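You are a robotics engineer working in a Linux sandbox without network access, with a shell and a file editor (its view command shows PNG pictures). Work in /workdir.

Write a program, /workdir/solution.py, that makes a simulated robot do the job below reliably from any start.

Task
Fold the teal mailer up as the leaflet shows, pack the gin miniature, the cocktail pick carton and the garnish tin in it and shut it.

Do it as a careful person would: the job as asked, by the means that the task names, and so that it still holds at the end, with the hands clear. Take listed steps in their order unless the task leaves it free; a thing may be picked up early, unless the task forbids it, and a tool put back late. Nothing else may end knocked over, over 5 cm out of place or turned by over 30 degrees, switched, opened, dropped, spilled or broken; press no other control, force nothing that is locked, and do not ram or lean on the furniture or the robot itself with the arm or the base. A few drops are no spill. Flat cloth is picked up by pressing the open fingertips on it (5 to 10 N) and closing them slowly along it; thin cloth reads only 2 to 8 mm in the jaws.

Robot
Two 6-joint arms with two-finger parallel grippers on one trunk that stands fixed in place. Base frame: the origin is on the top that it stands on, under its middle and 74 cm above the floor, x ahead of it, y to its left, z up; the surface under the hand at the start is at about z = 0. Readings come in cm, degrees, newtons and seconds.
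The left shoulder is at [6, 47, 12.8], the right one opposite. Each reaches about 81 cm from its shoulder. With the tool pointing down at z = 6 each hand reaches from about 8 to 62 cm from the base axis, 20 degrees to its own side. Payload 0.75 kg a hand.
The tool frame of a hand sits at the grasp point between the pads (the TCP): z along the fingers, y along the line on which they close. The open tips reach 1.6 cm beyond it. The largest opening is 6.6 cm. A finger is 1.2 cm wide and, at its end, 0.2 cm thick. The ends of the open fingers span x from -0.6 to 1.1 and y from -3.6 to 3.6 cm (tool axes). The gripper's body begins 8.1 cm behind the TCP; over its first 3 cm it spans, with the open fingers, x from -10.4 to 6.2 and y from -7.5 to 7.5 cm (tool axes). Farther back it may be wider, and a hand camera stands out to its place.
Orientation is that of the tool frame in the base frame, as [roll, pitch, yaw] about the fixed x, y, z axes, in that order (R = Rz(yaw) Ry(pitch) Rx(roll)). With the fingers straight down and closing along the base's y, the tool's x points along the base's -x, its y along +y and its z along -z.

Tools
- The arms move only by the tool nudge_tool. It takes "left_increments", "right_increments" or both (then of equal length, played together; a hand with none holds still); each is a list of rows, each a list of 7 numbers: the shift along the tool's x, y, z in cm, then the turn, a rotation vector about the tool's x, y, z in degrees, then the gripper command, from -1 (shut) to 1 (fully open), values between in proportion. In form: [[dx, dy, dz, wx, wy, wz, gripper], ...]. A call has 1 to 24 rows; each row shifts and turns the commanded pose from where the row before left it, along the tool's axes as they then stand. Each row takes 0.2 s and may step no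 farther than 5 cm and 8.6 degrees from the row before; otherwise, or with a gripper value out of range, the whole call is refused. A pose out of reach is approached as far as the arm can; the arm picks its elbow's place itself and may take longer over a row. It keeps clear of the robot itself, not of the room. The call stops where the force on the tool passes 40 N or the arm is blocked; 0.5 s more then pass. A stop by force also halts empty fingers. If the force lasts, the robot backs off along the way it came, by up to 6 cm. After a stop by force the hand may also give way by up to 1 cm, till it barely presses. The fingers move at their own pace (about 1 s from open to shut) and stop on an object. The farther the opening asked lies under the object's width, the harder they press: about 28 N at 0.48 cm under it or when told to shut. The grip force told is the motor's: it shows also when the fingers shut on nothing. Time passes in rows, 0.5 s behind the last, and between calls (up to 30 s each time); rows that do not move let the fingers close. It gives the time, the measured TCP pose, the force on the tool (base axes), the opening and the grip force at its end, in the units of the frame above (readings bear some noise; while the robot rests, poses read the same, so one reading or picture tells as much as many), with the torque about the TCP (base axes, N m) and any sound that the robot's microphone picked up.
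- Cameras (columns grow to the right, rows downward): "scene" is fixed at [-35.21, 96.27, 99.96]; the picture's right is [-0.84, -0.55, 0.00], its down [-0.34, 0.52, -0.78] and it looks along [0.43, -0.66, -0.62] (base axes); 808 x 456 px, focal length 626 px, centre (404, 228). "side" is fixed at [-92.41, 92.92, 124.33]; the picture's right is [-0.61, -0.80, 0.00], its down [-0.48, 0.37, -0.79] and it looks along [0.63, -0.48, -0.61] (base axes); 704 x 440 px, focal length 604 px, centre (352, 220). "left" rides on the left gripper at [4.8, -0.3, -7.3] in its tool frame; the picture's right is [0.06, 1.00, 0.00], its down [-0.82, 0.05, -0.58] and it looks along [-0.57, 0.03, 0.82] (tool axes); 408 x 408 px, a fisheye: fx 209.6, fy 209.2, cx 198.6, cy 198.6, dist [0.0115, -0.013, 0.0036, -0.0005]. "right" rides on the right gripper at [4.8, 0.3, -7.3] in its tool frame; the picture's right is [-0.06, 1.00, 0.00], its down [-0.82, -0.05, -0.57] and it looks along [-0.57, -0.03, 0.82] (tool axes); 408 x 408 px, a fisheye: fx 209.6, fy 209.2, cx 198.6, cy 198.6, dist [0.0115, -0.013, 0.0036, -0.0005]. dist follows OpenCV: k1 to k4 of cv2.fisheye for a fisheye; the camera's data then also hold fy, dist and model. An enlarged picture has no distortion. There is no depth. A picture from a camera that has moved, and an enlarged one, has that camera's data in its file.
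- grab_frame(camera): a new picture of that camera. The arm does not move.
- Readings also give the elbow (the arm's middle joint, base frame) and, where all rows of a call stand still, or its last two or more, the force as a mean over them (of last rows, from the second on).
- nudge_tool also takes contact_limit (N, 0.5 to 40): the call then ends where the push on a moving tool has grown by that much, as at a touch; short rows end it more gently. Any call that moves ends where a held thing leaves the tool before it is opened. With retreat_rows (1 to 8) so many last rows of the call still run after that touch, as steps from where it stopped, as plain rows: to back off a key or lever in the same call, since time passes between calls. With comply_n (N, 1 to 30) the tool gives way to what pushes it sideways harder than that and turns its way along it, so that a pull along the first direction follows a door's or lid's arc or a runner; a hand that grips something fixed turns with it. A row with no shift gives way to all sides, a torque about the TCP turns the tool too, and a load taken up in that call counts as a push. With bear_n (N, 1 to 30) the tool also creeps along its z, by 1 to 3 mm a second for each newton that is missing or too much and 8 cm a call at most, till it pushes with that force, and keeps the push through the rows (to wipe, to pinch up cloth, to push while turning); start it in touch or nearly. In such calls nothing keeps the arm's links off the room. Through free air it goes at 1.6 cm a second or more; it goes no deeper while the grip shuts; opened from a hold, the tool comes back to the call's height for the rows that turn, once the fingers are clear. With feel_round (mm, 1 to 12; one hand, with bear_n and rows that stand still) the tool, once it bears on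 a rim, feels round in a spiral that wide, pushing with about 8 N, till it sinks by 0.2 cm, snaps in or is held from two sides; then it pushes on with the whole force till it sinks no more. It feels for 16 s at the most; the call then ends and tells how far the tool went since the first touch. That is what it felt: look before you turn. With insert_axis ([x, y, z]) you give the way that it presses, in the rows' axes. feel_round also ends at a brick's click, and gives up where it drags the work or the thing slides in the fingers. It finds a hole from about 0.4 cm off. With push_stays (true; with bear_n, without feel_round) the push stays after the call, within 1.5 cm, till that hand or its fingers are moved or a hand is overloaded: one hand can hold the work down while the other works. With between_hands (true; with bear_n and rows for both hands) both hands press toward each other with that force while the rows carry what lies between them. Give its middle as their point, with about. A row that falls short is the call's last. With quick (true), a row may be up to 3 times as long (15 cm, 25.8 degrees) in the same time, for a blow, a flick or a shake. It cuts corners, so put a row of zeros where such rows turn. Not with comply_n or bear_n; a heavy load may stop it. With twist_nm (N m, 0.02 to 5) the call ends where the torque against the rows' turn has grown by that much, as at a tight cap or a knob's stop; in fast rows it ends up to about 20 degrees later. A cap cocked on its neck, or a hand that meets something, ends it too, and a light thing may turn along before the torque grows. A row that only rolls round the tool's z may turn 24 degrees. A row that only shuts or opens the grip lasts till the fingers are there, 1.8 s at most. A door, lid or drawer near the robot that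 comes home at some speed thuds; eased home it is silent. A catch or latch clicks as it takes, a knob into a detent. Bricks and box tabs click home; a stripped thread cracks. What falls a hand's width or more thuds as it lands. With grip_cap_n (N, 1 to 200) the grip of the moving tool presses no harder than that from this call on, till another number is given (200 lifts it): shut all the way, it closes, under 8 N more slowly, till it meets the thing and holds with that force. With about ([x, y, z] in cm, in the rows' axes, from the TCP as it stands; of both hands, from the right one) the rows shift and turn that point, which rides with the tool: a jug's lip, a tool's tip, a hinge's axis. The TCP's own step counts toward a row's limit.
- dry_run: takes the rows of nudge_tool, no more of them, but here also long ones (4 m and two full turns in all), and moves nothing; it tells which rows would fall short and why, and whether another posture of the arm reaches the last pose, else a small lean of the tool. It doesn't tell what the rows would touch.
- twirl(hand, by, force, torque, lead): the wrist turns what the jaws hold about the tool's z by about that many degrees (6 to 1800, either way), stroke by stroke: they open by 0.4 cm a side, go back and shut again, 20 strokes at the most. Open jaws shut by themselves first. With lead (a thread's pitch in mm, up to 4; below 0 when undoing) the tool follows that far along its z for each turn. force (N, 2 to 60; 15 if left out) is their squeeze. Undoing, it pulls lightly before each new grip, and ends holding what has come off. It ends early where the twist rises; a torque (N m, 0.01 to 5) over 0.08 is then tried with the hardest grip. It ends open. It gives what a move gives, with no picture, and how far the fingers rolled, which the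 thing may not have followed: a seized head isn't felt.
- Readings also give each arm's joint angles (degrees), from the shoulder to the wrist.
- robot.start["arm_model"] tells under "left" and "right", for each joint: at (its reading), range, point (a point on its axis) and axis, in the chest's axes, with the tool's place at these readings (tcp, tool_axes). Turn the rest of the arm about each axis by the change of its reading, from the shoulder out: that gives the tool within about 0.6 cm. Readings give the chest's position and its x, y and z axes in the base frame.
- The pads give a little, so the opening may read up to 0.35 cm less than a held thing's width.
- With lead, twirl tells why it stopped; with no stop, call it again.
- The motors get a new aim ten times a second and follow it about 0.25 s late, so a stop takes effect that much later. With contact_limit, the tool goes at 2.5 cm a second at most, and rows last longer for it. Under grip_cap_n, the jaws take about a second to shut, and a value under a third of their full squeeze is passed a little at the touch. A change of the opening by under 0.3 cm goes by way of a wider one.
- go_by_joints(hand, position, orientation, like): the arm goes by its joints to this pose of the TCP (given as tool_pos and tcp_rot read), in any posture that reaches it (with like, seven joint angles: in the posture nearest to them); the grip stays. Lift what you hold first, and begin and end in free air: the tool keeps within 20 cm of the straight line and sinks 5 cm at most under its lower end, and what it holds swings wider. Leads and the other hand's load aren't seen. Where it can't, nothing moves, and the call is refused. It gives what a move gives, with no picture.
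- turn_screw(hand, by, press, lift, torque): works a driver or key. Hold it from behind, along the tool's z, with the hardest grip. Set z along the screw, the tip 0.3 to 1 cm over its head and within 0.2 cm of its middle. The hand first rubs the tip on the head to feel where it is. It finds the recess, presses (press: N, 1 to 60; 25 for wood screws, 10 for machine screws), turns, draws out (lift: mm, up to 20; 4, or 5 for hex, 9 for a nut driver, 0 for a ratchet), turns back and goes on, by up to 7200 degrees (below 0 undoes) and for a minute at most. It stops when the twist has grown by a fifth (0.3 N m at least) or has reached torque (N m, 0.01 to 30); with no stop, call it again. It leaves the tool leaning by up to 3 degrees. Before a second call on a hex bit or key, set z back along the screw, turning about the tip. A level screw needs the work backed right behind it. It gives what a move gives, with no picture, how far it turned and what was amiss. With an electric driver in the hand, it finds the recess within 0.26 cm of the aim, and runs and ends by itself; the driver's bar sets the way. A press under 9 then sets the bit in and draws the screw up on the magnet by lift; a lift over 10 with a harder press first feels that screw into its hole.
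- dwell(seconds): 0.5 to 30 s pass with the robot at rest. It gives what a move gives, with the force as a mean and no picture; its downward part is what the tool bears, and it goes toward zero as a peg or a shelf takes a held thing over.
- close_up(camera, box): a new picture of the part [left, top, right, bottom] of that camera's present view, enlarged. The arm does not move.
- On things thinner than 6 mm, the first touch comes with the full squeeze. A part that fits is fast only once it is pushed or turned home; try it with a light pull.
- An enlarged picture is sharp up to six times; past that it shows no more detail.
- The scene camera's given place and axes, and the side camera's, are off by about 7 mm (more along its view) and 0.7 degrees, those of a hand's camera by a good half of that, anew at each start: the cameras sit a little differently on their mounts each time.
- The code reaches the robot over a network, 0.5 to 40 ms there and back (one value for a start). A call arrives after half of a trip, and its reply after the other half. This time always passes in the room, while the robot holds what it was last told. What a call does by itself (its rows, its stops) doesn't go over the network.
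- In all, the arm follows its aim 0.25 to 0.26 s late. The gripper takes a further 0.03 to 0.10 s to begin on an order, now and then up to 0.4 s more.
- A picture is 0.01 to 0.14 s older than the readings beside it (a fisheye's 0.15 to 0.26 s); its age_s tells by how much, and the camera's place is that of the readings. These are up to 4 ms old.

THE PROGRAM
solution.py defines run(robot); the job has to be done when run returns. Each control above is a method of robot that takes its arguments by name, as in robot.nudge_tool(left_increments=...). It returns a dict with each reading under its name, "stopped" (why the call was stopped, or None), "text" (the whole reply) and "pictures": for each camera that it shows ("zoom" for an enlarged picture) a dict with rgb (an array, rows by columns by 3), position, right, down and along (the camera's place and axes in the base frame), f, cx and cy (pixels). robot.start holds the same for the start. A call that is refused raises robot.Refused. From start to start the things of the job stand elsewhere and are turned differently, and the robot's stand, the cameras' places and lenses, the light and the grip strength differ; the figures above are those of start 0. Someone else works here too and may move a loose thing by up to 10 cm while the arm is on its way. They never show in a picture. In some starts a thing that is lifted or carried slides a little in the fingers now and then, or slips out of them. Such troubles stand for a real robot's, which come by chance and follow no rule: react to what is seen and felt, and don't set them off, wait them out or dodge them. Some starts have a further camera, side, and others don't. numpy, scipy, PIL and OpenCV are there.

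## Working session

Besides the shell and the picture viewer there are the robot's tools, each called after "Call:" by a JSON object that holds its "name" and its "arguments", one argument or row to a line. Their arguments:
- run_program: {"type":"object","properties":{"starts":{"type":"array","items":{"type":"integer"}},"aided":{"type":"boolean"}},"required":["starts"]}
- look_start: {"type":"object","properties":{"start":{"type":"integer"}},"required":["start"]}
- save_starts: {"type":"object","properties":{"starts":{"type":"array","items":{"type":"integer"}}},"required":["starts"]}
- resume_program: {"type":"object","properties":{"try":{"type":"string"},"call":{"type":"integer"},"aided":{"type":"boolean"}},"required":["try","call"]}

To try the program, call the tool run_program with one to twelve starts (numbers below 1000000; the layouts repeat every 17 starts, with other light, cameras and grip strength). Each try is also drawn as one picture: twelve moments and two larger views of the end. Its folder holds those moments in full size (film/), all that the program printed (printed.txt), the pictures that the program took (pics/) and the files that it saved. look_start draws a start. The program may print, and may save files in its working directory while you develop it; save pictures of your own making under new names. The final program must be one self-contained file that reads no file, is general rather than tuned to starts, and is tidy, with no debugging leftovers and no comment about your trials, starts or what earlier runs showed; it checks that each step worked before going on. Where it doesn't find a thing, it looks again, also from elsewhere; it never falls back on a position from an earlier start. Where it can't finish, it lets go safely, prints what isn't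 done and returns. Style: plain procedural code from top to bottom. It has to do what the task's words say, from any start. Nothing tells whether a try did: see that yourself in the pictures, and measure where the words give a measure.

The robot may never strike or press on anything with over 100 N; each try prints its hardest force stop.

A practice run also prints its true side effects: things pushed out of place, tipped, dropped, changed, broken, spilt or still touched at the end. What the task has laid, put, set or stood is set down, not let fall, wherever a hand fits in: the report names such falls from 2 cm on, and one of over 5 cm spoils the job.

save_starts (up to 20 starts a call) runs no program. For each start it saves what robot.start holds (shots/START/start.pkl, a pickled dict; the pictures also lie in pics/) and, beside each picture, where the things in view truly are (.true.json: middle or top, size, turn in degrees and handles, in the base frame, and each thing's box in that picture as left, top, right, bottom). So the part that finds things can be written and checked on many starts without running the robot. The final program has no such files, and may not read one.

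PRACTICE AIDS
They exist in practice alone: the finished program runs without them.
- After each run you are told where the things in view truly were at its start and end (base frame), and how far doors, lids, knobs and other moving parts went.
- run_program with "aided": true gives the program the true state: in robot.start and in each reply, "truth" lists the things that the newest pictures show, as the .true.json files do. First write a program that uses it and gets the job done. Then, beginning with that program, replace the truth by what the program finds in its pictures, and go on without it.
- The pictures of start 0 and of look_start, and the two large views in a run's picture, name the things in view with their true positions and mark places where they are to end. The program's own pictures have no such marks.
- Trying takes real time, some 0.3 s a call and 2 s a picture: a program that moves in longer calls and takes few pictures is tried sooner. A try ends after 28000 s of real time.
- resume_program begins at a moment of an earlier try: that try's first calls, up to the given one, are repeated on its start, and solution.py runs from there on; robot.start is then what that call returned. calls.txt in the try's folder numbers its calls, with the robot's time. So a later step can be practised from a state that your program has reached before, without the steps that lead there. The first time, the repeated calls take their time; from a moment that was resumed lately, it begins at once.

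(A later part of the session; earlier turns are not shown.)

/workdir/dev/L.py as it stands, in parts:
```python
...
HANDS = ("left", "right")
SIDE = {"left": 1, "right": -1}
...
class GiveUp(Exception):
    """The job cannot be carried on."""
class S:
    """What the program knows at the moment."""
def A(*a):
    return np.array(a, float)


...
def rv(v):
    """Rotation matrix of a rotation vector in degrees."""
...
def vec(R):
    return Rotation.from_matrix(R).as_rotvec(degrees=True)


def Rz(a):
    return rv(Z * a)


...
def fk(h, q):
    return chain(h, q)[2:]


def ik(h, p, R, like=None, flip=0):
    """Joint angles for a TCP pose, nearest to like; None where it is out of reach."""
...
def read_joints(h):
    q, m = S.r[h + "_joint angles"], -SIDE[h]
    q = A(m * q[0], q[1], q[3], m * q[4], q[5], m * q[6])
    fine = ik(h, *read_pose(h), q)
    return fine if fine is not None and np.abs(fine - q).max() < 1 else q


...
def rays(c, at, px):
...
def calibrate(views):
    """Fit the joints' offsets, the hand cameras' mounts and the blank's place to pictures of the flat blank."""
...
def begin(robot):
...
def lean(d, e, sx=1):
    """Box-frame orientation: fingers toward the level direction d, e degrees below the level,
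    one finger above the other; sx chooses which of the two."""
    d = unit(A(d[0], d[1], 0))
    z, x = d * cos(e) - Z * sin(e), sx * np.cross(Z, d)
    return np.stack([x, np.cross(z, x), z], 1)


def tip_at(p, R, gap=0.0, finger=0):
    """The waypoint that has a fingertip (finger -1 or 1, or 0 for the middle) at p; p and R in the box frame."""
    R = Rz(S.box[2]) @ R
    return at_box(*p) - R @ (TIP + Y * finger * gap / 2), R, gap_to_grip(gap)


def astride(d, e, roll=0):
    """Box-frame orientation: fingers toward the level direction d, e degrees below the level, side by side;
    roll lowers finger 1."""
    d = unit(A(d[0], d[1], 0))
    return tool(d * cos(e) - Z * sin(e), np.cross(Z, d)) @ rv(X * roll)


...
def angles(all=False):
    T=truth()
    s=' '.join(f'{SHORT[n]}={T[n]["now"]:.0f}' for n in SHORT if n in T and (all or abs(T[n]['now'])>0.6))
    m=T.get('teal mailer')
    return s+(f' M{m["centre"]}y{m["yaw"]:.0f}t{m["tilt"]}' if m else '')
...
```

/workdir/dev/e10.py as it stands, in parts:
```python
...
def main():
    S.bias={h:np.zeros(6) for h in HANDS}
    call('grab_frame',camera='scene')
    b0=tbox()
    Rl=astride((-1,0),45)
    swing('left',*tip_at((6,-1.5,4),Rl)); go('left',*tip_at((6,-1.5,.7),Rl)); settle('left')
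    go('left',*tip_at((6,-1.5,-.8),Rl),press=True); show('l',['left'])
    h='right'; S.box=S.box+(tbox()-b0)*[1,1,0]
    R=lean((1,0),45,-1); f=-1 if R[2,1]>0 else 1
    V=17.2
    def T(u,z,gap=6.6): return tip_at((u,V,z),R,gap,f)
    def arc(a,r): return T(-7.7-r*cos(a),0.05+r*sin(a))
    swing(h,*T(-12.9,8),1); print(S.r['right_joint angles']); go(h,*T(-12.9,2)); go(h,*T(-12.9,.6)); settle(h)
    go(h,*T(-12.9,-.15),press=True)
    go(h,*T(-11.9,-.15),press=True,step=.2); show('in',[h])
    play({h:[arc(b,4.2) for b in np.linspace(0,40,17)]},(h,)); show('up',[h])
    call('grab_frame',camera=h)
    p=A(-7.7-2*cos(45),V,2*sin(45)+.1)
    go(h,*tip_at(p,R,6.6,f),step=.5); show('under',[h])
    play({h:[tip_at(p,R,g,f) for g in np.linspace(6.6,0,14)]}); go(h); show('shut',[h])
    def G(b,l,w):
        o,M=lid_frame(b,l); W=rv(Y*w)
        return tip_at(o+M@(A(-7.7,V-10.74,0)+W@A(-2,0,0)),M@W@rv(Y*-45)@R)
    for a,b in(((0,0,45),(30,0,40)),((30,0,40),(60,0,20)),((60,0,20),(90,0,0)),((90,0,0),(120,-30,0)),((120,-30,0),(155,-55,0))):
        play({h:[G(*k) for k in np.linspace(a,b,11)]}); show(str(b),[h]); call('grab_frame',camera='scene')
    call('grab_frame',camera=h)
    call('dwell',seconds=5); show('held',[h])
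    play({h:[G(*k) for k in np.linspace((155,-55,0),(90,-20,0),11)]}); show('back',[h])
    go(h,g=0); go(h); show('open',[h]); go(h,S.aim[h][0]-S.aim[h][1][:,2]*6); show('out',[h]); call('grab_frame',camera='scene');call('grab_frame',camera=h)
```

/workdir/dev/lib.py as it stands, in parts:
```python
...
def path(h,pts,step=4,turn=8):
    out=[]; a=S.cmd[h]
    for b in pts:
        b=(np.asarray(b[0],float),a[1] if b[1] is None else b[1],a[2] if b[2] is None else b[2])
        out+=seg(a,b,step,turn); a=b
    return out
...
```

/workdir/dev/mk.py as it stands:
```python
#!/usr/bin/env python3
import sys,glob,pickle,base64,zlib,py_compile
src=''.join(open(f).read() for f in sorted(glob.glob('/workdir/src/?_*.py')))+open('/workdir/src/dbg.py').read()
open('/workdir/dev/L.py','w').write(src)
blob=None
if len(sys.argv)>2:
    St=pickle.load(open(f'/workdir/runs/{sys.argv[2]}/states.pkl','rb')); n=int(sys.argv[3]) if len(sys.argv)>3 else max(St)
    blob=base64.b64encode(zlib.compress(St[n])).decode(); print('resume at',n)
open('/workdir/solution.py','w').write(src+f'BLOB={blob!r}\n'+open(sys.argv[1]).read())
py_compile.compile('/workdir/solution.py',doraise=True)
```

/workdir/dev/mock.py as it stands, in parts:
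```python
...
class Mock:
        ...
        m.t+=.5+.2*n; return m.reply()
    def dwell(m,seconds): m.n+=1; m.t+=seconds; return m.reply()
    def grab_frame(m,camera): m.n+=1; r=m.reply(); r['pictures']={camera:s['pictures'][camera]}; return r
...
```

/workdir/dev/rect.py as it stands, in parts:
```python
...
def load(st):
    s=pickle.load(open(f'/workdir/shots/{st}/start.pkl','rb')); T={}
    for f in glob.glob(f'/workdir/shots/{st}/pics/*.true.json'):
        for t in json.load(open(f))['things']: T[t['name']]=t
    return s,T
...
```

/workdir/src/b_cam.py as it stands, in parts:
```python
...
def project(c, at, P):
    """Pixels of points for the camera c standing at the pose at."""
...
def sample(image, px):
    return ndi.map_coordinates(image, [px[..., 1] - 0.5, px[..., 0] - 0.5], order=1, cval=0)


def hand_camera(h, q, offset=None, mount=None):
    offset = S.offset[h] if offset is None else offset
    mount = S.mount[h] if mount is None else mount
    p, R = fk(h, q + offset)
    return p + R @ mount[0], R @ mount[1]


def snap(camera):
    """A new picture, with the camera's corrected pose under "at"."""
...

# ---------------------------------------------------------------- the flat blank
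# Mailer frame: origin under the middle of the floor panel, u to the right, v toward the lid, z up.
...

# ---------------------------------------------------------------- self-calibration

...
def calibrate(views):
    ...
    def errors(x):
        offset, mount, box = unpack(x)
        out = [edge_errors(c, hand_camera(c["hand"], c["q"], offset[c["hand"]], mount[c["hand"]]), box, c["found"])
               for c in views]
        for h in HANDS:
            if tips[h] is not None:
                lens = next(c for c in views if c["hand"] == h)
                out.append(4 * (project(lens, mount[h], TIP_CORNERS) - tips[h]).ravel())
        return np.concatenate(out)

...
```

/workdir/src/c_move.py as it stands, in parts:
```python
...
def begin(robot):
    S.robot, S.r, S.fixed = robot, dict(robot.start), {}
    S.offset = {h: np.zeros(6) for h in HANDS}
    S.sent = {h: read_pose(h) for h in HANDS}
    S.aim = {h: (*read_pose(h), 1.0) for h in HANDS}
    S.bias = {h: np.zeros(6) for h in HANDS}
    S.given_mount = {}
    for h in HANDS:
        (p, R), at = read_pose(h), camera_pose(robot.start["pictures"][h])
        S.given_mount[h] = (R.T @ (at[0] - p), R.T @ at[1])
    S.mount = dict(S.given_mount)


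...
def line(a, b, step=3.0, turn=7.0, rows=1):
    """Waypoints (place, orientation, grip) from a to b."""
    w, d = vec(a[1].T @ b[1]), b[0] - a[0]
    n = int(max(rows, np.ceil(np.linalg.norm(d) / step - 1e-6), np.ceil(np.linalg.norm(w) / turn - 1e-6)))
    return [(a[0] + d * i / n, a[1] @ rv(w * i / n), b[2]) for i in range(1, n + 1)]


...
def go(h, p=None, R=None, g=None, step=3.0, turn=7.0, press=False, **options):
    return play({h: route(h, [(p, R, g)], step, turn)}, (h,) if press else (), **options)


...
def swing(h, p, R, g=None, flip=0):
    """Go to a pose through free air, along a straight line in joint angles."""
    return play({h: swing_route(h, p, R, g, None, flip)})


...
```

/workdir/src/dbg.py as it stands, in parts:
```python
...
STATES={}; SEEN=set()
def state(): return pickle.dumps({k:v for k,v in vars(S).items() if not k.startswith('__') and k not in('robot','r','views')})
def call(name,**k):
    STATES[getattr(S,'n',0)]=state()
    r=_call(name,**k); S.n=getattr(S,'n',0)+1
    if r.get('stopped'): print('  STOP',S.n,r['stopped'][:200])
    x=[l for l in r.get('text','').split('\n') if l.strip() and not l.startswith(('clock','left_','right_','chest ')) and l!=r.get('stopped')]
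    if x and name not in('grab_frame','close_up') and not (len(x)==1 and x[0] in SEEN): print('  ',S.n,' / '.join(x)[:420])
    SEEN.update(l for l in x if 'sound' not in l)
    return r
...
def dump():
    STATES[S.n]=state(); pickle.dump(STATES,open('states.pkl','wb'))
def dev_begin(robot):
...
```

```bash
cd /workdir && cat >> src/c_move.py <<'EOF'


def jump(h, p, R, g=None, flip=0):
    """Go to a pose by the joints, with the wrist bent one way or (flip) the other."""
    if g is not None and g != S.aim[h][2]:
        go(h, g=g)
    q, m = ik(h, p, R, flip=flip), -SIDE[h]
    if q is None:
        raise GiveUp("a pose is out of the %s arm's reach" % h)
    q = q - S.offset[h]
    sent = fk(h, q)
    reply = call("go_by_joints", hand=h, position=sent[0].tolist(),
                 orientation=Rotation.from_matrix(sent[1]).as_euler("xyz", degrees=True).tolist(),
                 like=A(m * q[0], q[1], 0, q[2], m * q[3], q[4], m * q[5]).tolist())
    S.sent[h], S.aim[h], S.bias[h] = sent, (p, R, S.aim[h][2]), np.zeros(6)
    return reply["stopped"]
EOF
python3 - <<'EOF'
s=open('dev/mock.py').read()
s=s.replace("    def dwell(","""    def go_by_joints(m,hand,position,orientation,like):
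        m.n+=1; m.t+=3; h=hand; k=-G['SIDE'][h]; m.p[h]=(np.array(position),Rot.from_euler('xyz',orientation,degrees=True).as_matrix())
        m.q[h]=G['ik'](h,*m.p[h],np.array([k*like[0],like[1],like[3],k*like[4],like[5],k*like[6]]))
        if G['margin'](m.q[h])<3: print('   !! jump',m.n,m.q[h].round())
        return m.reply()
    def dwell(""")
open('dev/mock.py','w').write(s)
s=open('src/dbg.py').read()
s=s.replace("'chest ')","'chest ','left joints','right joints')")
open('src/dbg.py','w').write(s)
s=open('dev/e10.py').read()
s=s.replace("swing(h,*T(-12.9,8),1); print(S.r['right_joint angles']); go(h,*T(-12.9,2));","""jump(h,*T(-12.9,8),1); q0=read_joints(h); qs=ik(h,*S.sent[h],q0); print('meas',q0-qs)
    Q=[]
    for sg in(1,-1):
        a=fk(h,qs+sg*3); rows=[]
        for b,c in(((*S.sent[h],1),(*a,1)),((*a,1),(*S.sent[h],1))):
            for w in line(b,c): rows.append([*(b[1].T@(w[0]-b[0])),*vec(b[1].T@w[1]),1]); b=w
        call('nudge_tool',right_increments=[list(map(float,r)) for r in rows]); Q.append(read_joints(h)-qs)
    print('cmd',np.mean(Q,0))
    go(h,*T(-12.9,2));""")
open('dev/e10.py','w').write(s)
EOF
python3 dev/mk.py dev/e10.py 009_start5 33 && python3 dev/mock.py 5
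```

```text
resume at 33
meas [0. 0. 0. 0. 0. 0.]
cmd [ 0.  0.  0.  0.  0. -0.]
mock ok t= 53 calls 72
```

Call:
{"name": "resume_program", "arguments": {
  "try": "009_start5",
  "call": 33,
  "aided": true
}}

```text
start 5: the program ran to its end; ended at 102 s after 37 calls; force stops 0; side effects: kit box is still touched; picture: runs/018_start5/film.png
truly, at the start (base frame, cm): teal mailer middle [26.4, 5.8, 0.1], turned 99.0 degrees; gin miniature middle [28.0, -26.6, 1.0], turned 42.0 degrees; teal mailer inside top [26.0, 5.7, 0.2], turned 99.0 degrees; cocktail pick carton middle [8.3, 22.2, 0.9], turned -11.0 degrees; garnish tin middle [18.1, 36.9, 0.9], turned -39.0 degrees; teal mailer left outer wall middle [28.1, -5.4, 0.1], turned to -0.0 degrees (shut 90.0, open 0.0); teal mailer left front ear middle [35.8, -3.6, 0.1], turned to -0.0 degrees (shut 90.0, open 0.0); teal mailer left wall top middle [28.5, -8.3, 0.1], turned to 0.0 degrees (shut 90.0, open 0.0); teal mailer front wall middle [34.4, 7.0, 0.1], turned to 0.0 degrees (shut 90.0, open 0.0); teal mailer left back ear middle [20.2, -5.9, 0.1], turned to 0.0 degrees (shut 90.0, open 0.0); teal mailer left inner wall middle [29.0, -11.1, 0.1], turned to 0.0 degrees (shut 90.0, open 0.0); teal mailer back wall middle [18.5, 4.6, 0.1], turned to -0.0 degrees (shut 90.0, open 0.0); teal mailer right outer wall middle [24.8, 17.0, 0.1], turned to -0.0 degrees (shut 90.0, open 0.0); teal mailer right front ear middle [32.7, 17.5, 0.1], turned to -0.0 degrees (shut 90.0, open 0.0); teal mailer left lid wing middle [11.9, -6.2, 0.1], turned to 0.0 degrees (shut 90.0, open 0.0); teal mailer right inner wall middle [23.9, 22.7, 0.1], turned to 0.0 degrees (shut 90.0, open 0.0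)
truly, at the end (base frame, cm): teal mailer middle [26.3, 5.8, 0.1], turned 97.0 degrees; gin miniature middle [28.0, -26.6, 1.0], turned 42.0 degrees; teal mailer inside top [25.9, 5.7, 0.2], turned 97.0 degrees; cocktail pick carton middle [8.3, 22.2, 0.9], turned -11.0 degrees; garnish tin middle [18.1, 36.9, 0.9], turned -39.0 degrees; teal mailer right outer wall middle [25.0, 17.0, 0.1], turned to 0.0 degrees (shut 90.0, open 0.0); teal mailer right front ear middle [32.9, 17.3, 0.1], turned to 0.0 degrees (shut 90.0, open 0.0); teal mailer right wall top middle [24.6, 19.9, 0.1], turned to -0.0 degrees (shut 90.0, open 0.0); teal mailer front wall middle [34.3, 6.7, 0.1], turned to 0.1 degrees (shut 90.0, open 0.0); teal mailer right back ear middle [17.2, 15.4, 0.1], turned to 0.0 degrees (shut 90.0, open 0.0); teal mailer right inner wall middle [24.3, 22.8, 0.1], turned to -0.0 degrees (shut 90.0, open 0.0); teal mailer back wall middle [18.3, 4.8, 0.1], turned to 0.0 degrees (shut 90.0, open 0.0); teal mailer left inner wall middle [28.4, -11.2, 0.1], turned to -0.0 degrees (shut 90.0, open 0.0); teal mailer left back ear middle [19.8, -5.7, 0.1], turned to -0.0 degrees (shut 90.0, open 0.0); teal mailer left wall top middle [28.0, -8.3, 0.1], turned to -0.0 degrees (shut 90.0, open 0.0); teal mailer left outer wall middle [27.7, -5.4, 0.1], turned to 0.2 degrees (shut 90.0, open 0.0)
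truly, parts that move: teal mailer left outer wall turns from 90 (shut) to 0 (open) degrees: -0 at the start, -0 to 0.2 on the way, 0.2 at the end; teal mailer left front ear turns from 90 (shut) to 0 (open) degrees: -0 at the start, -0 to -0 on the way, 0 at the end; teal mailer left wall top turns from 90 (shut) to 0 (open) degrees: 0 at the start, 0 to 0 on the way, -0 at the end; teal mailer front wall turns from 90 (shut) to 0 (open) degrees: 0 at the start, 0 to 0.1 on the way, 0.1 at the end; teal mailer left back ear turns from 90 (shut) to 0 (open) degrees: 0 at the start, 0 to 0 on the way, -0 at the end; teal mailer left inner wall turns from 90 (shut) to 0 (open) degrees: 0 at the start, 0 to 0 on the way, -0 at the end; teal mailer back wall turns from 90 (shut) to 0 (open) degrees: -0 at the start, -0 to -0 on the way, 0 at the end; teal mailer right outer wall turns from 90 (shut) to 0 (open) degrees: -0 at the start, -0 to -0 on the way, 0 at the end
l #38 t=56 |l [ 5.63 -1.64  0.55] e[-0.33 -0.13  1.32] F[ 5  4 18] g0.0  M[26.5, 5.7, 0.1]y98t0
meas [-0.11 -0.03  0.03  0.7   0.37 -0.19]
cmd [ 0.13  0.93  0.36  0.13  0.26 -0.28]
in #47 t=68 |r [-9.75 17.08  2.49] e[-0.18 -0.11  0.3 ] F[-20   4  16] g6.6  M[26.4, 5.7, 0.1]y98t0
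up #48 t=72 |r [-8.51 17.2   5.02] e[ 0.07  0.01 -0.06] F[ 0 -2 -4] g6.6  M[26.3, 5.8, 0.1]y97t0
under #50 t=73 |r [-6.86 17.18  3.78] e[-0.08 -0.02 -0.07] F[-5  0  2] g6.6  M[26.3, 5.8, 0.1]y97t0
shut #52 t=78 |r [-9.26 17.31  1.34] e[-0.14  0.11 -0.16] F[ 5 -4 -4] g0.0  M[26.3, 5.8, 0.1]y97t0
(30, 0, 40) #53 t=80 |r [-9.31 15.01  7.03] e[-0.07  0.04 -0.09] F[-3  4  1] g0.0  M[26.3, 5.8, 0.1]y97t0
(60, 0, 20) #55 t=83 |r [-9.6  10.64 10.62] e[-0.03 -0.05 -0.07] F[ 1 -1  4] g0.0  M[26.3, 5.8, 0.1]y97t0
(90, 0, 0) #57 t=86 |r [-9.68  5.51 11.77] e[ 0.03  0.15 -0.15] F[ 2 -4 -7] g0.0  M[26.3, 5.8, 0.1]y97t0
(120, -30, 0) #59 t=89 |r [-9.7   2.56 11.24] e[ 0.   -0.09  0.02] F[-3  5  4] g0.0  M[26.3, 5.8, 0.1]y97t0
(155, -55, 0) #61 t=91 |r [-9.7  -0.61  8.51] e[ 0.    0.05 -0.21] F[-2  5  4] g0.0  M[26.3, 5.8, 0.1]y97t0
held #64 t=97 |r [-9.66 -0.71  8.56] e[ 0.04 -0.06 -0.16] F[-1  3  4] g0.0  M[26.3, 5.8, 0.1]y97t0
back #65 t=100 |r [-9.73  7.48 11.51] e[-0.03 -0.08 -0.03] F[ 4 -5 -6] g0.0  M[26.3, 5.8, 0.1]y97t0
open #67 t=101 |r [-9.65  7.46 11.64] e[ 0.05 -0.1   0.09] F[-3  3  3] g3.3  M[26.3, 5.8, 0.1]y97t0
out #68 t=102 |r [-15.47   7.38  11.5 ] e[ 0.23 -0.18 -0.05] F[ 3 -4 -7] g3.3  M[26.3, 5.8, 0.1]y97t0
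```

```bash
cd /workdir && cp src/b_cam.py dev/b_cam_old.py && python3 - <<'EOF'
s=open('src/b_cam.py').read()
a=s.index("# ---------------------------------------------------------------- the flat blank")
b=s.index("# ---------------------------------------------------------------- self-calibration")
new='''# ---------------------------------------------------------------- the mailer
# Mailer frame: origin under the middle of the floor panel, u to the right, v toward the lid, z up.
# Panels are given as they lie in the flat blank; s = 1 is the right side, s = -1 the left.

HALF_CARD = 0.08


def mirrored(half):
    return half + [(-u, v) for u, v in half[::-1]]


def make_panels():
    """Name: (parent, a point on the crease, the crease's axis, outline)."""
    panels = {
        "floor": (None, (0, 0), X, mirrored([(8.55, -5.35), (8.55, 5.35)])),
        "front": ("floor", (0, -5.35), -X,
                  mirrored([(0.2, -9.65), (0.75, -9.95), (1.07, -10.7), (8.33, -10.7), (8.33, -5.35)])),
        "back": ("floor", (0, 5.35), X, mirrored([(8.33, 5.35), (8.33, 10.74)])),
        "lid": ("back", (0, 10.74), X, mirrored([(7.76, 10.74), (7.76, 21.2)])),
        "tuck": ("lid", (0, 21.2), X, mirrored([(7.3, 21.2), (7.3, 23.9), (7.2, 24.6), (6.7, 25.4), (5.9, 25.9),
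                                                (5.1, 26.07)]))}
    ear = np.array([(8.33, 5.55), (12.87, 5.55), (13.27, 5.97), (13.27, 9), (10.75, 10.4), (8.33, 10.52)])
    wing = np.array([(7.7, 10.97), (8.3, 11.05), (9, 11.35), (10, 12.1), (11, 13.25), (11.7, 14.3), (12.3, 15.35),
                     (12.3, 19.1), (7.7, 20.7)])
    for s in (1, -1):
        for name, parent, crease, outline in (
                ("front ear", "front", 8.33, ear * [1, -1]), ("back ear", "back", 8.33, ear),
                ("wing", "lid", 7.7, wing),
                ("outer", "floor", 8.58, [(8.58, -5.42), (13.98, -5.42), (13.98, 5.42), (8.58, 5.42)]),
                ("top", ("outer", s), 13.98, [(13.98, -5.15), (14.46, -5.12), (14.46, 5.12), (13.98, 5.15)]),
                ("inner", ("top", s), 14.46, [(14.46, -5.12), (19.67, -4.82), (19.67, 4.82), (14.46, 5.12)])):
            panels[name, s] = (parent, (s * crease, 0), -s * Y, np.array(outline) * [s, 1])
    return panels


def edge_samples(polygon, step=0.4):
    """Points along a polygon's sides, with the outward normals."""
    polygon = np.asarray(polygon, float)
    turn = np.sign(cv2.contourArea(polygon.astype(np.float32), oriented=True))
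    P, N = [], []
    for a, b in zip(polygon, np.roll(polygon, -1, 0)):
        length = np.linalg.norm(b - a)
        n, t = int(np.ceil(length / step)), (b - a) / length
        P += [[*(a + (b - a) * (i + 0.5) / n), HALF_CARD] for i in range(n)]
        N += [[turn * t[1], -turn * t[0], 0]] * n
    return np.array(P), np.array(N)


PANELS = make_panels()
EDGES = {name: edge_samples(panel[3]) for name, panel in PANELS.items()}


def frames(angles, box=(0, 0, 0)):
    """For each panel, the rotation and shift that take it from the flat blank to its folded place."""
    out = {None: (Rz(box[2]), A(box[0], box[1], 0))}
    for name, (parent, point, axis, _) in PANELS.items():
        (R, t), turn, point = out[parent], rv(axis * angles.get(name, 0)), A(*point, HALF_CARD)
        out[name] = (R @ turn, t + R @ (point - turn @ point))
    return out


def on_panel(name, u, v, lift=0.0, angles=None):
    """Box-frame place of a point of a panel, lift above its inner face."""
    R, t = frames(S.angle if angles is None else angles)[name]
    return R @ A(u, v, HALF_CARD + lift) + t


def silhouette(c, at, F):
    mask = np.zeros(c["rgb"].shape[:2], np.uint8)
    for name in PANELS:
        P = EDGES[name][0] @ F[name][0].T + F[name][1]
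        ahead = unit_rows(P - at[0]) @ at[1][:, 2] > 0.1
        if ahead.sum() > 2:
            cv2.fillPoly(mask, [np.round(8 * (project(c, at, P[ahead]) - 0.5)).astype(np.int32)], 1, shift=3)
    return cv2.morphologyEx(mask, cv2.MORPH_CLOSE, np.ones((3, 3), np.uint8)).astype(np.float32)


def unit_rows(P):
    return P / (np.linalg.norm(P, axis=-1, keepdims=True) + 1e-9)


def teal_score(c):
    """Above zero on the teal card, below zero on the wood, about zero on what is black or grey."""
    if "teal" not in c:
        rgb = c["rgb"].astype(np.float32)
        c["teal"] = rgb[..., 1] - rgb[..., 0]
    return c["teal"]


def find_edges(c, px, m, reach):
    """Where the card's edge against the wood lies near each pixel px, searched along its outward normal m."""
    s = np.arange(-reach - 2, reach + 2.01, 0.5)
    v = sample(teal_score(c), px[:, None] + s[None, :, None] * m[:, None])
    fits = (v[:, :-8] > 14) & (v[:, 8:] < -8)
    drop = np.where(fits, (v[:, 3:-5] - v[:, 5:-3]) * (1 - 0.3 * np.abs(s[4:-4]) / reach), -1)
    k, i = drop.argmax(1), np.arange(len(px))
    w = v[i[:, None], k[:, None] + np.arange(9)]
    inside = np.clip((w - w[:, -1:]) / (w[:, :1] - w[:, -1:] + 1e-9), 0, 1)
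    return drop[i, k] > 0, px + (s[k] + (inside.sum(1) - 0.5) * 0.5)[:, None] * m


def card_edges(c, at, F, reach):
    """For each panel on the mailer's outline: its edge points, the pixels found for them, and their normals."""
    mask, found = silhouette(c, at, F), {}
    for name, (P, N) in EDGES.items():
        R, t = F[name]
        P = P + Z * HALF_CARD * np.sign((at[0] - R @ P[0] - t) @ R[:, 2])
        W = P @ R.T + t
        px = project(c, at, W)
        along = project(c, at, W + 0.05 * np.cross(N, Z) @ R.T) - px
        m = unit_rows(along[:, ::-1] * [1, -1])
        m *= np.sign((m * (project(c, at, W + 0.05 * N @ R.T) - px)).sum(1))[:, None]
        outer = (sample(mask, px + 3.5 * m) < 0.3) & (sample(mask, px - 3 * m) > 0.7)
        if outer.any():
            good, seen = find_edges(c, px[outer], m[outer], reach)
            if good.any():
                found[name] = P[outer][good], seen[good], m[outer][good]
    return found


def edge_errors(c, at, F, found):
    if not found:
        return np.zeros(0)
    W = np.concatenate([P @ F[name][0].T + F[name][1] for name, (P, _, _) in found.items()])
    px, m = (np.concatenate([f[i] for f in found.values()]) for i in (1, 2))
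    return ((project(c, at, W) - px) * m).sum(1)


def align_camera(c, box, first=24):
    """The camera pose from which the flat blank at box looks as in the picture, and the edges found."""
    at, F = c["at"], frames({}, box)
    for reach in [r for r in (24, 18, 12, 8, 5) if r <= first] + [3, 3, 1.5]:
        found = card_edges(c, at, F, reach)
        if len(edge_errors(c, at, F, found)) < 30:
            return None

        def moved(x):
            return at[0] + x[:3], rv(x[3:]) @ at[1]

        at = moved(least_squares(lambda x: np.r_[edge_errors(c, moved(x), F, found), x[:3] * reach ** 2 / 300],
                                 np.zeros(6), loss="cauchy", f_scale=max(0.5, reach / 6)).x)
    if np.mean(np.abs(edge_errors(c, at, F, card_edges(c, at, F, 4))) < 0.9) < 0.7:
        return None
    return at, found


def fit_mailer(views, box, angle, first=12, shift=1.0, bend=8.0):
    """The place and the bent creases' angles that fit the mailer's outline in the pictures, and how many
    edge points then agree."""
    bent = [name for name in angle if angle[name]]
    spread = np.r_[shift, shift, 4 * shift, [bend] * len(bent)]

    def unpack(x):
        x = x * spread
        return box + x[:3], {name: angle[name] + d for name, d in zip(bent, x[3:])}

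    def errors(x):
        F = frames(*unpack(x)[::-1])
        return np.concatenate([edge_errors(c, c["at"], F, f) for c, f in zip(views, found)])

    x = np.zeros(len(spread))
    for reach in [r for r in (24, 18, 12, 8, 5) if r <= first] + [3, 3]:
        found = [card_edges(c, c["at"], frames(*unpack(x)[::-1]), reach) for c in views]
        scale = max(0.7, reach / 5)
        for _ in range(4):
            e = errors(x)
            J = np.stack([errors(x + d) - e for d in 1e-3 * np.eye(len(x))], 1) / 1e-3
            w = 0.3 / (scale ** 2 + e ** 2)
            x = x - np.linalg.solve(J.T @ (J * w[:, None]) + np.eye(len(x)), J.T @ (w * e) + x)
    return (*unpack(x), int((np.abs(errors(x)) < 1.2).sum()))


def locate(*cameras, **options):
    """Look at the mailer and bring S.box and S.angle up to date."""
    views = [snap(camera) for camera in cameras]
    box, angle, agree = fit_mailer(views, S.box, S.angle, **options)
    if agree >= 25:
        S.box, S.angle = box, angle
    return views


'''
s=s[:a]+new+s[b:]
s=s.replace("""        out = [edge_errors(c, hand_camera(c["hand"], c["q"], offset[c["hand"]], mount[c["hand"]]), box, c["found"])""","""        F = frames({}, box)
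        out = [edge_errors(c, hand_camera(c["hand"], c["q"], offset[c["hand"]], mount[c["hand"]]), F, c["found"])""")
open('src/b_cam.py','w').write(s)
s=open('src/c_move.py').read()
s=s.replace("S.robot, S.r, S.fixed = robot, dict(robot.start), {}","S.robot, S.r, S.fixed, S.angle = robot, dict(robot.start), {}, {}")
open('src/c_move.py','w').write(s)
EOF
python3 dev/mk.py dev/e10.py; python3 - <<'EOF'
import pickle
v=pickle.load(open('/workdir/runs/007_start5/cal.pkl','rb'))
print(type(v), len(v)); x=v[0] if isinstance(v,(list,tuple)) else v
print(type(x), x.keys() if isinstance(x,dict) else [type(k) for k in x])
EOF
sed -n 1,30p dev/fit3.py
```

```text
<class 'tuple'> 3
<class 'list'> [<class 'tuple'>, <class 'tuple'>, <class 'tuple'>, <class 'tuple'>, <class 'tuple'>, <class 'tuple'>, <class 'tuple'>, <class 'tuple'>, <class 'tuple'>, <class 'tuple'>, <class 'tuple'>, <class 'tuple'>, <class 'tuple'>, <class 'tuple'>, <class 'tuple'>, <class 'tuple'>, <class 'tuple'>, <class 'tuple'>, <class 'tuple'>, <class 'tuple'>, <class 'tuple'>, <class 'tuple'>, <class 'tuple'>, <class 'tuple'>, <class 'tuple'>, <class 'tuple'>, <class 'tuple'>, <class 'tuple'>, <class 'tuple'>, <class 'tuple'>, <class 'tuple'>, <class 'tuple'>, <class 'tuple'>, <class 'tuple'>, <class 'tuple'>, <class 'tuple'>, <class 'tuple'>, <class 'tuple'>, <class 'tuple'>, <class 'tuple'>, <class 'tuple'>, <class 'tuple'>, <class 'tuple'>, <class 'tuple'>]
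import sys; sys.path.insert(0,'/workdir/dev')
from L import *
from cam import *
from scipy.optimize import least_squares
from scipy import ndimage as ndi
ALL=pickle.load(open('/workdir/dev/cal.pkl','rb'))
def rays(c,q):
    q=np.asarray(q,float); x=(q[...,0]-c['cx'])/c['f']; y=(q[...,1]-c['cy'])/c['fy']; r=np.hypot(x,y)+1e-9; t=r.copy(); k=c['dist']
    for i in range(6): t=r/(1+k[0]*t**2+k[1]*t**4+k[2]*t**6+k[3]*t**8)
    return np.stack([x/r*np.sin(t),y/r*np.sin(t),np.cos(t)],-1)
def corners(im):
    out=[]
    for s,(x0,x1) in((-1,(70,190)),(1,(205,325))):
        w=ndi.zoom(im[120:225,x0:x1],4,order=1,grid_mode=True,mode='nearest'); lo,hi=np.percentile(w,8),np.percentile(w,70)
        m=(w<(lo+hi)/2+0.08*(hi-lo)).astype(np.uint8); m=ndi.binary_fill_holes(m).astype(np.uint8)
        cn=max(cv2.findContours(m,cv2.RETR_EXTERNAL,cv2.CHAIN_APPROX_NONE)[0],key=len)[:,0]; P=(cn+.5)/4+[x0,120]
        a=P[np.argmax(P@[-s*0.6,-1])]; b=P[np.argmax(P@[-s,0.03])]
        lines=[]
        for sel in((np.linalg.norm(P-a,axis=1)>3)&(np.linalg.norm(P-a,axis=1)<22)&((P[:,0]-a[0])*s>2),(P[:,1]>a[1]+2.5)&(P[:,1]<b[1]-2.5)&(np.abs(P[:,0]-b[0])<6),(P[:,1]>b[1]+3)&(np.linalg.norm(P-b,axis=1)<22)&(np.abs(P[:,0]-b[0])<12)):
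            c=P[sel].mean(0); n=np.linalg.svd(P[sel]-c)[2][1]; lines.append((n,n@c))
        for i in(0,1): out.append(np.linalg.solve([lines[i][0],lines[i+1][0]],[lines[i][1],lines[i+1][1]]))
    return np.array(out)
for run,L in ALL.items():
  out,O,M=pickle.load(open(f'/workdir/runs/{run}/cal.pkl','rb'))
  for h in H:
    D=[dict(q=ik(h,pm,Rm,q),cp=Rm.T@(p0-pm),cR=Rm.T@R0,p=p,R=R) for (hh,q,qc,pm,Rm,p0,R0,p,R,n,e,F) in L if hh==h]
    cp=np.mean([d['cp'] for d in D],0); cR=Rot.from_matrix([d['cR'] for d in D]).mean().as_matrix()
    def res(x):
        o=[]
        for d in D:
```

```bash
cd /workdir && cat > dev/fit4.py <<'EOF'
import sys; sys.path.insert(0,'/workdir/dev')
from L import *
from rect import load
from collections import defaultdict
v=pickle.load(open('/workdir/runs/007_start5/cal.pkl','rb'))
print([type(k).__name__+str(getattr(k,'shape','')) for k in v[0][0]], v[1], v[2])
EOF
python3 dev/fit4.py | cut -c1-900; ls runs/007_start5/pics | head -8; cat dev/e3.py | head -30
```

```text
['str', 'ndarray(6,)', 'ndarray(6,)', 'tuple', 'dict', 'list'] [26.4  5.8  0. ] [[-0.16 -0.99  0.  ]
 [ 0.99 -0.16  0.  ]
 [ 0.    0.    1.  ]]
000_left.json
000_left.png
000_right.json
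000_right.png
000_scene.json
000_scene.png
000_side.json
000_side.png
def run(robot):
    init(robot,CMD0)
    call('grab_frame',camera='scene')
    O,M=frame(); U,V=M[:,0],M[:,1]
    R=lean(U,50,1); s=-1 if R[2,1]>0 else 1
    off=R@tipoff(1,s)
    def tip(u,v,z): return O+M@A(u,v,z)-off
    go('right',[30,-25,15]); go('right',tip(-22,0,6),R,1); show('a',['right'])
    go('right',tip(-21.5,0,1)); go('right',tip(-21.5,0,-0.5),step=.5); show('dn',['right'])
    for u in (-20.5,-20,-19.5,-19,-18.5):
        go('right',tip(u,0,-0.5)); show(f'in{u}',['right']); print(angles(), M.T@(meas(S.r,'right')[0]+off-O))
    zoom('scene',O+M@A(-19,0,1),5)
    for z in (0,0.5,1,1.5,2,3):
        go('right',tip(-18.5+z*0.2,0,z)); show(f'up{z}',['right']); print(angles(), M.T@(meas(S.r,'right')[0]+off-O))
    zoom('scene',O+M@A(-17,0,1),8)
    dump()
```

```bash
cd /workdir && cat > dev/fit4.py <<'EOF'
import sys; sys.path.insert(0,'/workdir/dev')
from L import *
import L
from rect import load
from collections import defaultdict
RES=defaultdict(list)
for st in (4,5,7):
    out,O,M=pickle.load(open(f'/workdir/runs/007_start{st}/cal.pkl','rb'))
    s,T=load(st)
    class Rb: start=s
    begin(Rb); m=T['teal mailer']; tk=T.get('teal mailer left inner wall'); S.box=A(*m['centre'][:2],m['yaw']); b0=S.box.copy()
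    views=[]
    for h,q,qc,(pm,Rm),c,F in out:
        c=dict(c); c['hand']=h; c['q']=ik(h,pm,Rm,q); c['at']=hand_camera(h,c['q'])
        f=align_camera(c,S.box)
        if f: c['found']=f[1]; views.append(c)
    t=time.time(); e=calibrate(views); print(st,len(views),e,S.box-b0,S.offset,time.time()-t)
    F=frames({},S.box)
    for c in views:
        at=hand_camera(c['hand'],c['q']); c['at']=at
        f=card_edges(c,at,F,3)
        for name,(P,px,mm) in f.items():
            r=rays(c,at,px); W=at[0]+r*((.16-at[0][2])/r[:,2])[:,None]; B=(W-A(*S.box[:2],0))@Rz(S.box[2])
            E,N=EDGES[name]
            for p,b,w in zip(P,B,W):
                if np.linalg.norm(w-at[0])>30: continue
                i=np.argmin(np.linalg.norm(E[:,:2]-p[:2],axis=1)); n=N[i]
                RES[(name if isinstance(name,str) else name[0]+str(name[1]),tuple(n[:2].round(2)))].append([*p[:2],(b-p)@n])
    t=time.time(); print([ (fit_mailer([c],S.box+[.4,-.3,1],{})[0]-S.box).round(2) for c in views[::6]],time.time()-t)
for k in sorted(RES):
    a=np.array(RES[k]); print(k[0],np.array(k[1]),len(a),a[:,:2].mean(0).round(1),np.median(a[:,2]).round(2))
EOF
python3 dev/fit4.py
```

```text
4 44 0.2687140879091655 [ 0.87  0.11 -0.39] {'left': array([-0.34, -0.36,  0.4 ,  1.19, -2.57, -2.46]), 'right': array([-0.96, -0.47,  0.44,  3.21, -2.75,  3.26])} 4.043298959732056
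[array([-0.02, -0.03, -0.05]), array([ 0.02, -0.  ,  0.  ]), array([-0.02, -0.01,  0.14]), array([0.01, 0.01, 0.05]), array([-0.33, -0.28,  0.36]), array([0.01, 0.1 , 0.01]), array([-0.02, -0.16, -0.27]), array([0.03, 0.02, 0.02])] 0.34856200218200684
5 44 0.2002423953012999 [-0.35  0.08 -0.17] {'left': array([ 0.01,  0.09, -0.18,  0.41,  1.79,  1.58]), 'right': array([ 0.66,  0.44, -0.55, -1.01,  0.83, -0.82])} 3.5028254985809326
[array([-0.05,  0.03, -0.01]), array([ 0.  ,  0.04, -0.05]), array([0.01, 0.04, 0.06]), array([0.02, 0.02, 0.05]), array([-0.01,  0.04,  0.08]), array([-0.01,  0.07,  0.06]), array([-0.02,  0.01,  0.02]), array([-0.04, -0.  , -0.06])] 0.3713500499725342
7 44 0.2133498361403003 [-0.66  0.15  0.25] {'left': array([-0.35,  0.06,  0.47,  1.63,  1.59,  1.56]), 'right': array([ 0.41, -0.14,  0.22, -0.55,  0.96,  0.98])} 4.164299726486206
[array([ 0.  , -0.02,  0.03]), array([-0.01, -0.01,  0.04]), array([ 0.01,  0.  , -0.02]), array([ 0.02,  0.03, -0.01]), array([0.  , 0.  , 0.03]), array([-0.02, -0.01,  0.  ]), array([-0.04, -0.01, -0.15]), array([-0.01, -0.04, -0.05])] 0.3569052219390869
back [-1. -0.] 33 [-8.3 10.5] 0.07
back [0. 1.] 1 [ 8.1 10.7] -0.12
back [ 1. -0.] 59 [ 8.3 10.5] 0.09
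back ear-1 [-1.  0.] 776 [-13.3   7.5] -0.02
back ear-1 [-0.72 -0.69] 115 [-13.1   5.8] -0.05
back ear-1 [-0.49  0.87] 774 [-12.    9.7] -0.0
back ear-1 [-0.05  1.  ] 717 [-9.6 10.5] 0.01
back ear1 [0.05 1.  ] 566 [ 9.5 10.5] 0.01
back ear1 [0.49 0.87] 505 [12.   9.7] -0.0
back ear1 [ 0.72 -0.69] 94 [13.1  5.8] -0.06
back ear1 [ 1. -0.] 495 [13.3  7.4] -0.01
front [-1. -0.] 8 [ -8.3 -10.5] 0.31
front [-0.92 -0.39] 259 [  0.9 -10.3] -0.05
front [-0.48 -0.88] 189 [ 0.5 -9.8] -0.02
front [ 0. -1.] 3166 [ -0.2 -10.7] 0.01
front [ 0.48 -0.88] 193 [-0.5 -9.8] -0.03
front [ 0.92 -0.39] 261 [ -0.9 -10.3] -0.06
front [ 1. -0.] 42 [  8.3 -10.5] 0.11
front ear-1 [-1. -0.] 676 [-13.3  -7.4] -0.02
front ear-1 [-0.72  0.69] 102 [-13.1  -5.8] -0.05
front ear-1 [-0.49 -0.87] 593 [-12.   -9.7] 0.01
front ear-1 [-0.05 -1.  ] 554 [ -9.5 -10.5] 0.06
front ear1 [ 0.05 -1.  ] 433 [  9.5 -10.5] 0.01
front ear1 [ 0.49 -0.87] 456 [12.  -9.7] -0.01
front ear1 [0.72 0.69] 67 [13.1 -5.8] -0.03
front ear1 [1. 0.] 440 [13.3 -7.4] -0.01
inner-1 [-1.  0.] 1580 [-19.7   0.1] 0.02
inner-1 [-0.06 -1.  ] 988 [-16.9  -5. ] -0.02
inner-1 [-0.06  1.  ] 1034 [-16.9   5. ] -0.01
inner1 [ 0.06 -1.  ] 552 [16.6 -5. ] -0.02
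inner1 [0.06 1.  ] 597 [16.7  5. ] -0.01
inner1 [ 1. -0.] 704 [19.7  0.1] 0.02
lid [-1. -0.] 59 [-7.8 20.4] 0.02
lid [0. 1.] 72 [-0.5 21.2] -0.0
lid [ 1. -0.] 54 [ 7.8 19.5] 0.07
outer-1 [-1.  0.] 164 [-14.   -0.1] -0.0
outer-1 [-0. -1.] 188 [-13.5  -5.4] -0.01
outer-1 [-0.  1.] 192 [-13.6   5.4] -0.0
outer1 [ 0. -1.] 127 [13.6 -5.4] -0.02
outer1 [0. 1.] 141 [13.6  5.4] -0.0
outer1 [ 1. -0.] 116 [14.   0.1] 0.0
top-1 [-1.  0.] 8 [-14.5  -2.5] 0.1
top-1 [-0.06 -1.  ] 170 [-14.2  -5.1] -0.02
top-1 [-0.06  1.  ] 177 [-14.2   5.1] -0.01
top1 [ 0.06 -1.  ] 118 [14.2 -5.1] -0.02
top1 [0.06 1.  ] 126 [14.2  5.1] -0.0
top1 [ 1. -0.] 5 [14.5 -4.9] 0.24
tuck [-1. -0.] 218 [-7.3 22.4] 0.01
tuck [-0.99  0.14] 47 [-7.3 24.2] -0.01
tuck [-0.85  0.53] 54 [-7. 25.] -0.01
tuck [-0.53  0.85] 42 [-6.3 25.6] 0.0
tuck [-0.21  0.98] 37 [-5.5 26. ] -0.01
tuck [0. 1.] 176 [-1.2 26.1] -0.02
tuck [0.21 0.98] 17 [ 5.5 26. ] -0.03
tuck [0.53 0.85] 23 [ 6.4 25.6] -0.02
tuck [0.85 0.53] 30 [ 7. 25.] -0.01
tuck [0.99 0.14] 22 [ 7.2 24.2] -0.01
tuck [ 1. -0.] 117 [ 7.3 22.4] 0.01
wing-1 [-1.  0.] 616 [-12.3  17.1] -0.0
wing-1 [-0.87 -0.5 ] 310 [-12.   14.8] -0.01
wing-1 [-0.83 -0.55] 353 [-11.3  13.8] -0.0
wing-1 [-0.75 -0.66] 380 [-10.5  12.7] 0.01
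wing-1 [-0.6 -0.8] 412 [-9.5 11.7] 0.01
wing-1 [-0.39 -0.92] 198 [-8.7 11.2] -0.0
wing-1 [-0.33  0.94] 589 [-10.1  19.9] 0.02
wing-1 [-0.13 -0.99] 9 [-8.2 11. ] -0.07
wing1 [ 0.13 -0.99] 1 [ 8.2 11. ] -0.07
wing1 [0.33 0.94] 308 [ 9.9 19.9] 0.01
wing1 [ 0.39 -0.92] 158 [ 8.7 11.2] -0.01
wing1 [ 0.6 -0.8] 302 [ 9.5 11.7] 0.01
wing1 [ 0.75 -0.66] 251 [10.5 12.7] 0.01
wing1 [ 0.83 -0.55] 219 [11.3 13.8] -0.0
wing1 [ 0.87 -0.5 ] 163 [12.  14.8] -0.01
wing1 [ 1. -0.] 279 [12.3 17.1] -0.0
```

```bash
cd /workdir && python3 - <<'EOF'
s=open('src/dbg.py').read()
s=s.replace("def call(name,**k):\n    STATES","LOG=[]\ndef call(name,**k):\n    if getattr(S,'n',0): LOG.append((S.n,{h:(ik(h,*S.sent[h],read_joints(h)),read_joints(h),A(*S.r[h+'_ft_force'],*S.r[h+'_moment'])) for h in HANDS}))\n    STATES")
s=s.replace("pickle.dump(STATES,open('states.pkl','wb'))","pickle.dump(STATES,open('states.pkl','wb')); pickle.dump(LOG,open('log.pkl','wb'))")
open('src/dbg.py','w').write(s)
EOF
cat > dev/e12.py <<'EOF'
def main():
    S.bias={h:np.zeros(6) for h in HANDS}; S.angle={}
    h='right'
    def raw(qa,qb):
        b,c=(*fk(h,qa),-1),(*fk(h,qb),-1); rows=[]
        for w in line(b,c): rows.append([*(b[1].T@(w[0]-b[0])),*vec(b[1].T@w[1]),-1]); b=w
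        call('nudge_tool',right_increments=[list(map(float,r)) for r in rows]); S.sent[h]=c[:2]
    R=astride((1,0),65)
    for pos in ((0,0),(-12,2)):
        swing(h,*tip_at((*pos,3),R))
        q=ik(h,*S.sent[h]); Q=[]
        for sg in(1,-1):
            raw(q,q+sg*1.5); raw(q+sg*1.5,q); Q.append(read_joints(h)-q)
        print('rows',np.mean(Q,0),Q[0])
        go(h,*tip_at((*pos,.6),R))
        for d in((0,0,-.2),(0,0,-.6),(0,0,-1),(.3,0,-1),(-.3,0,-1),(0,.3,-1),(0,-.3,-1)): go(h,*tip_at(A(*pos,0)+d,R),press=True)
        go(h,*tip_at((*pos,8),R))
    for p,R in(((-12,5,12),lean((1,0),60,1)),((-3,-5,12),astride((1,0),70)),((-15,0,15),astride((1,1),75))):
        jump(h,*tip_at(p,R)); q=ik(h,*S.sent[h]); print('meas',read_joints(h)-q); call('dwell',seconds=.5); Q=[]
        for sg in(1,-1):
            raw(q,q+sg*2); raw(q+sg*2,q); Q.append(read_joints(h)-q)
        print('cmd',np.mean(Q,0))
EOF
python3 dev/mk.py dev/e12.py 009_start5 33 && python3 dev/mock.py 5 | tail -1
```

```text
resume at 33
mock ok t= 47 calls 79
```

Call:
{"name": "resume_program", "arguments": {
  "try": "009_start5",
  "call": 33
}}

```text
start 5: the program ran to its end; ended at 96 s after 46 calls; force stops 0; side effects: none; picture: runs/019_start5/film.png
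truly, at the start (base frame, cm): teal mailer middle [26.4, 5.8, 0.1], turned 99.0 degrees; gin miniature middle [28.0, -26.6, 1.0], turned 42.0 degrees; teal mailer inside top [26.0, 5.7, 0.2], turned 99.0 degrees; cocktail pick carton middle [8.3, 22.2, 0.9], turned -11.0 degrees; garnish tin middle [18.1, 36.9, 0.9], turned -39.0 degrees; teal mailer left outer wall middle [28.1, -5.4, 0.1], turned to -0.0 degrees (shut 90.0, open 0.0); teal mailer left front ear middle [35.8, -3.6, 0.1], turned to -0.0 degrees (shut 90.0, open 0.0); teal mailer left wall top middle [28.5, -8.3, 0.1], turned to 0.0 degrees (shut 90.0, open 0.0); teal mailer front wall middle [34.4, 7.0, 0.1], turned to 0.0 degrees (shut 90.0, open 0.0); teal mailer left back ear middle [20.2, -5.9, 0.1], turned to 0.0 degrees (shut 90.0, open 0.0); teal mailer left inner wall middle [29.0, -11.1, 0.1], turned to 0.0 degrees (shut 90.0, open 0.0); teal mailer back wall middle [18.5, 4.6, 0.1], turned to -0.0 degrees (shut 90.0, open 0.0); teal mailer right outer wall middle [24.8, 17.0, 0.1], turned to -0.0 degrees (shut 90.0, open 0.0); teal mailer right front ear middle [32.7, 17.5, 0.1], turned to -0.0 degrees (shut 90.0, open 0.0); teal mailer left lid wing middle [11.9, -6.2, 0.1], turned to 0.0 degrees (shut 90.0, open 0.0); teal mailer right inner wall middle [23.9, 22.7, 0.1], turned to 0.0 degrees (shut 90.0, open 0.0)
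truly, at the end (base frame, cm): teal mailer middle [27.3, 6.8, 0.1], turned 98.0 degrees; gin miniature middle [28.0, -26.6, 1.0], turned 42.0 degrees; teal mailer inside top [26.9, 6.7, 0.2], turned 98.0 degrees; cocktail pick carton middle [8.3, 22.2, 0.9], turned -11.0 degrees; garnish tin middle [18.1, 36.9, 0.9], turned -39.0 degrees; teal mailer left inner wall middle [29.6, -10.2, 0.2], turned to -0.0 degrees (shut 90.0, open 0.0); teal mailer left wall top middle [29.2, -7.3, 0.1], turned to 1.2 degrees (shut 90.0, open 0.0); teal mailer left outer wall middle [28.8, -4.4, 0.1], turned to 0.0 degrees (shut 90.0, open 0.0); teal mailer left back ear middle [20.9, -4.8, 0.1], turned to 0.0 degrees (shut 90.0, open 0.0); teal mailer left front ear middle [36.6, -2.7, 0.1], turned to 0.0 degrees (shut 90.0, open 0.0); teal mailer left lid wing middle [12.6, -5.0, 0.1], turned to 0.0 degrees (shut 90.0, open 0.0); teal mailer back wall middle [19.3, 5.7, 0.1], turned to -0.0 degrees (shut 90.0, open 0.0); teal mailer front wall middle [35.3, 7.9, 0.1], turned to 0.2 degrees (shut 90.0, open 0.0); teal mailer right inner wall middle [25.1, 23.8, 0.1], turned to 0.0 degrees (shut 90.0, open 0.0); teal mailer right wall top middle [25.5, 20.9, 0.1], turned to 0.0 degrees (shut 90.0, open 0.0); teal mailer lid middle [11.5, 4.7, 0.1], turned to 0.0 degrees (shut 90.0, open 0.0)
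truly, parts that move: teal mailer left outer wall turns from 90 (shut) to 0 (open) degrees: -0 at the start, -0.1 to 0.3 on the way, 0 at the end; teal mailer left front ear turns from 90 (shut) to 0 (open) degrees: -0 at the start, -0 to -0 on the way, 0 at the end; teal mailer left wall top turns from 90 (shut) to 0 (open) degrees: 0 at the start, 0 to 1.2 on the way, 1.2 at the end; teal mailer front wall turns from 90 (shut) to 0 (open) degrees: 0 at the start, 0 to 0.2 on the way, 0.2 at the end; teal mailer left back ear turns from 90 (shut) to 0 (open) degrees: 0 at the start, 0 to 0 on the way, 0 at the end; teal mailer left inner wall turns from 90 (shut) to 0 (open) degrees: 0 at the start, 0 to 0 on the way, -0 at the end; teal mailer back wall turns from 90 (shut) to 0 (open) degrees: -0 at the start, -0 to -0 on the way, -0 at the end; teal mailer right outer wall turns from 90 (shut) to 0 (open) degrees: -0 at the start, -0 to 0.1 on the way, 0 at the end
rows [-0.05  0.22  0.27  0.06 -0.08 -0.32] [-0.05  0.56  0.71  0.5   0.07 -0.53]
rows [-0.09  0.2   0.35  0.35 -0.05 -0.7 ] [ 0.21  1.04  0.55  0.39  0.23 -0.27]
meas [-0.15  2.15 -0.09 -0.16  0.2  -0.35]
cmd [-0.05  0.95  0.47 -0.3   0.   -0.03]
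meas [-0.17  0.13  1.04  0.17 -0.26  0.44]
cmd [-0.06  1.76  0.41 -0.05 -0.07 -0.09]
meas [ 0.05  2.53 -0.23 -0.17 -0.14  0.37]
cmd [ 0.03  1.37  0.17 -0.24  0.09  0.09]
```

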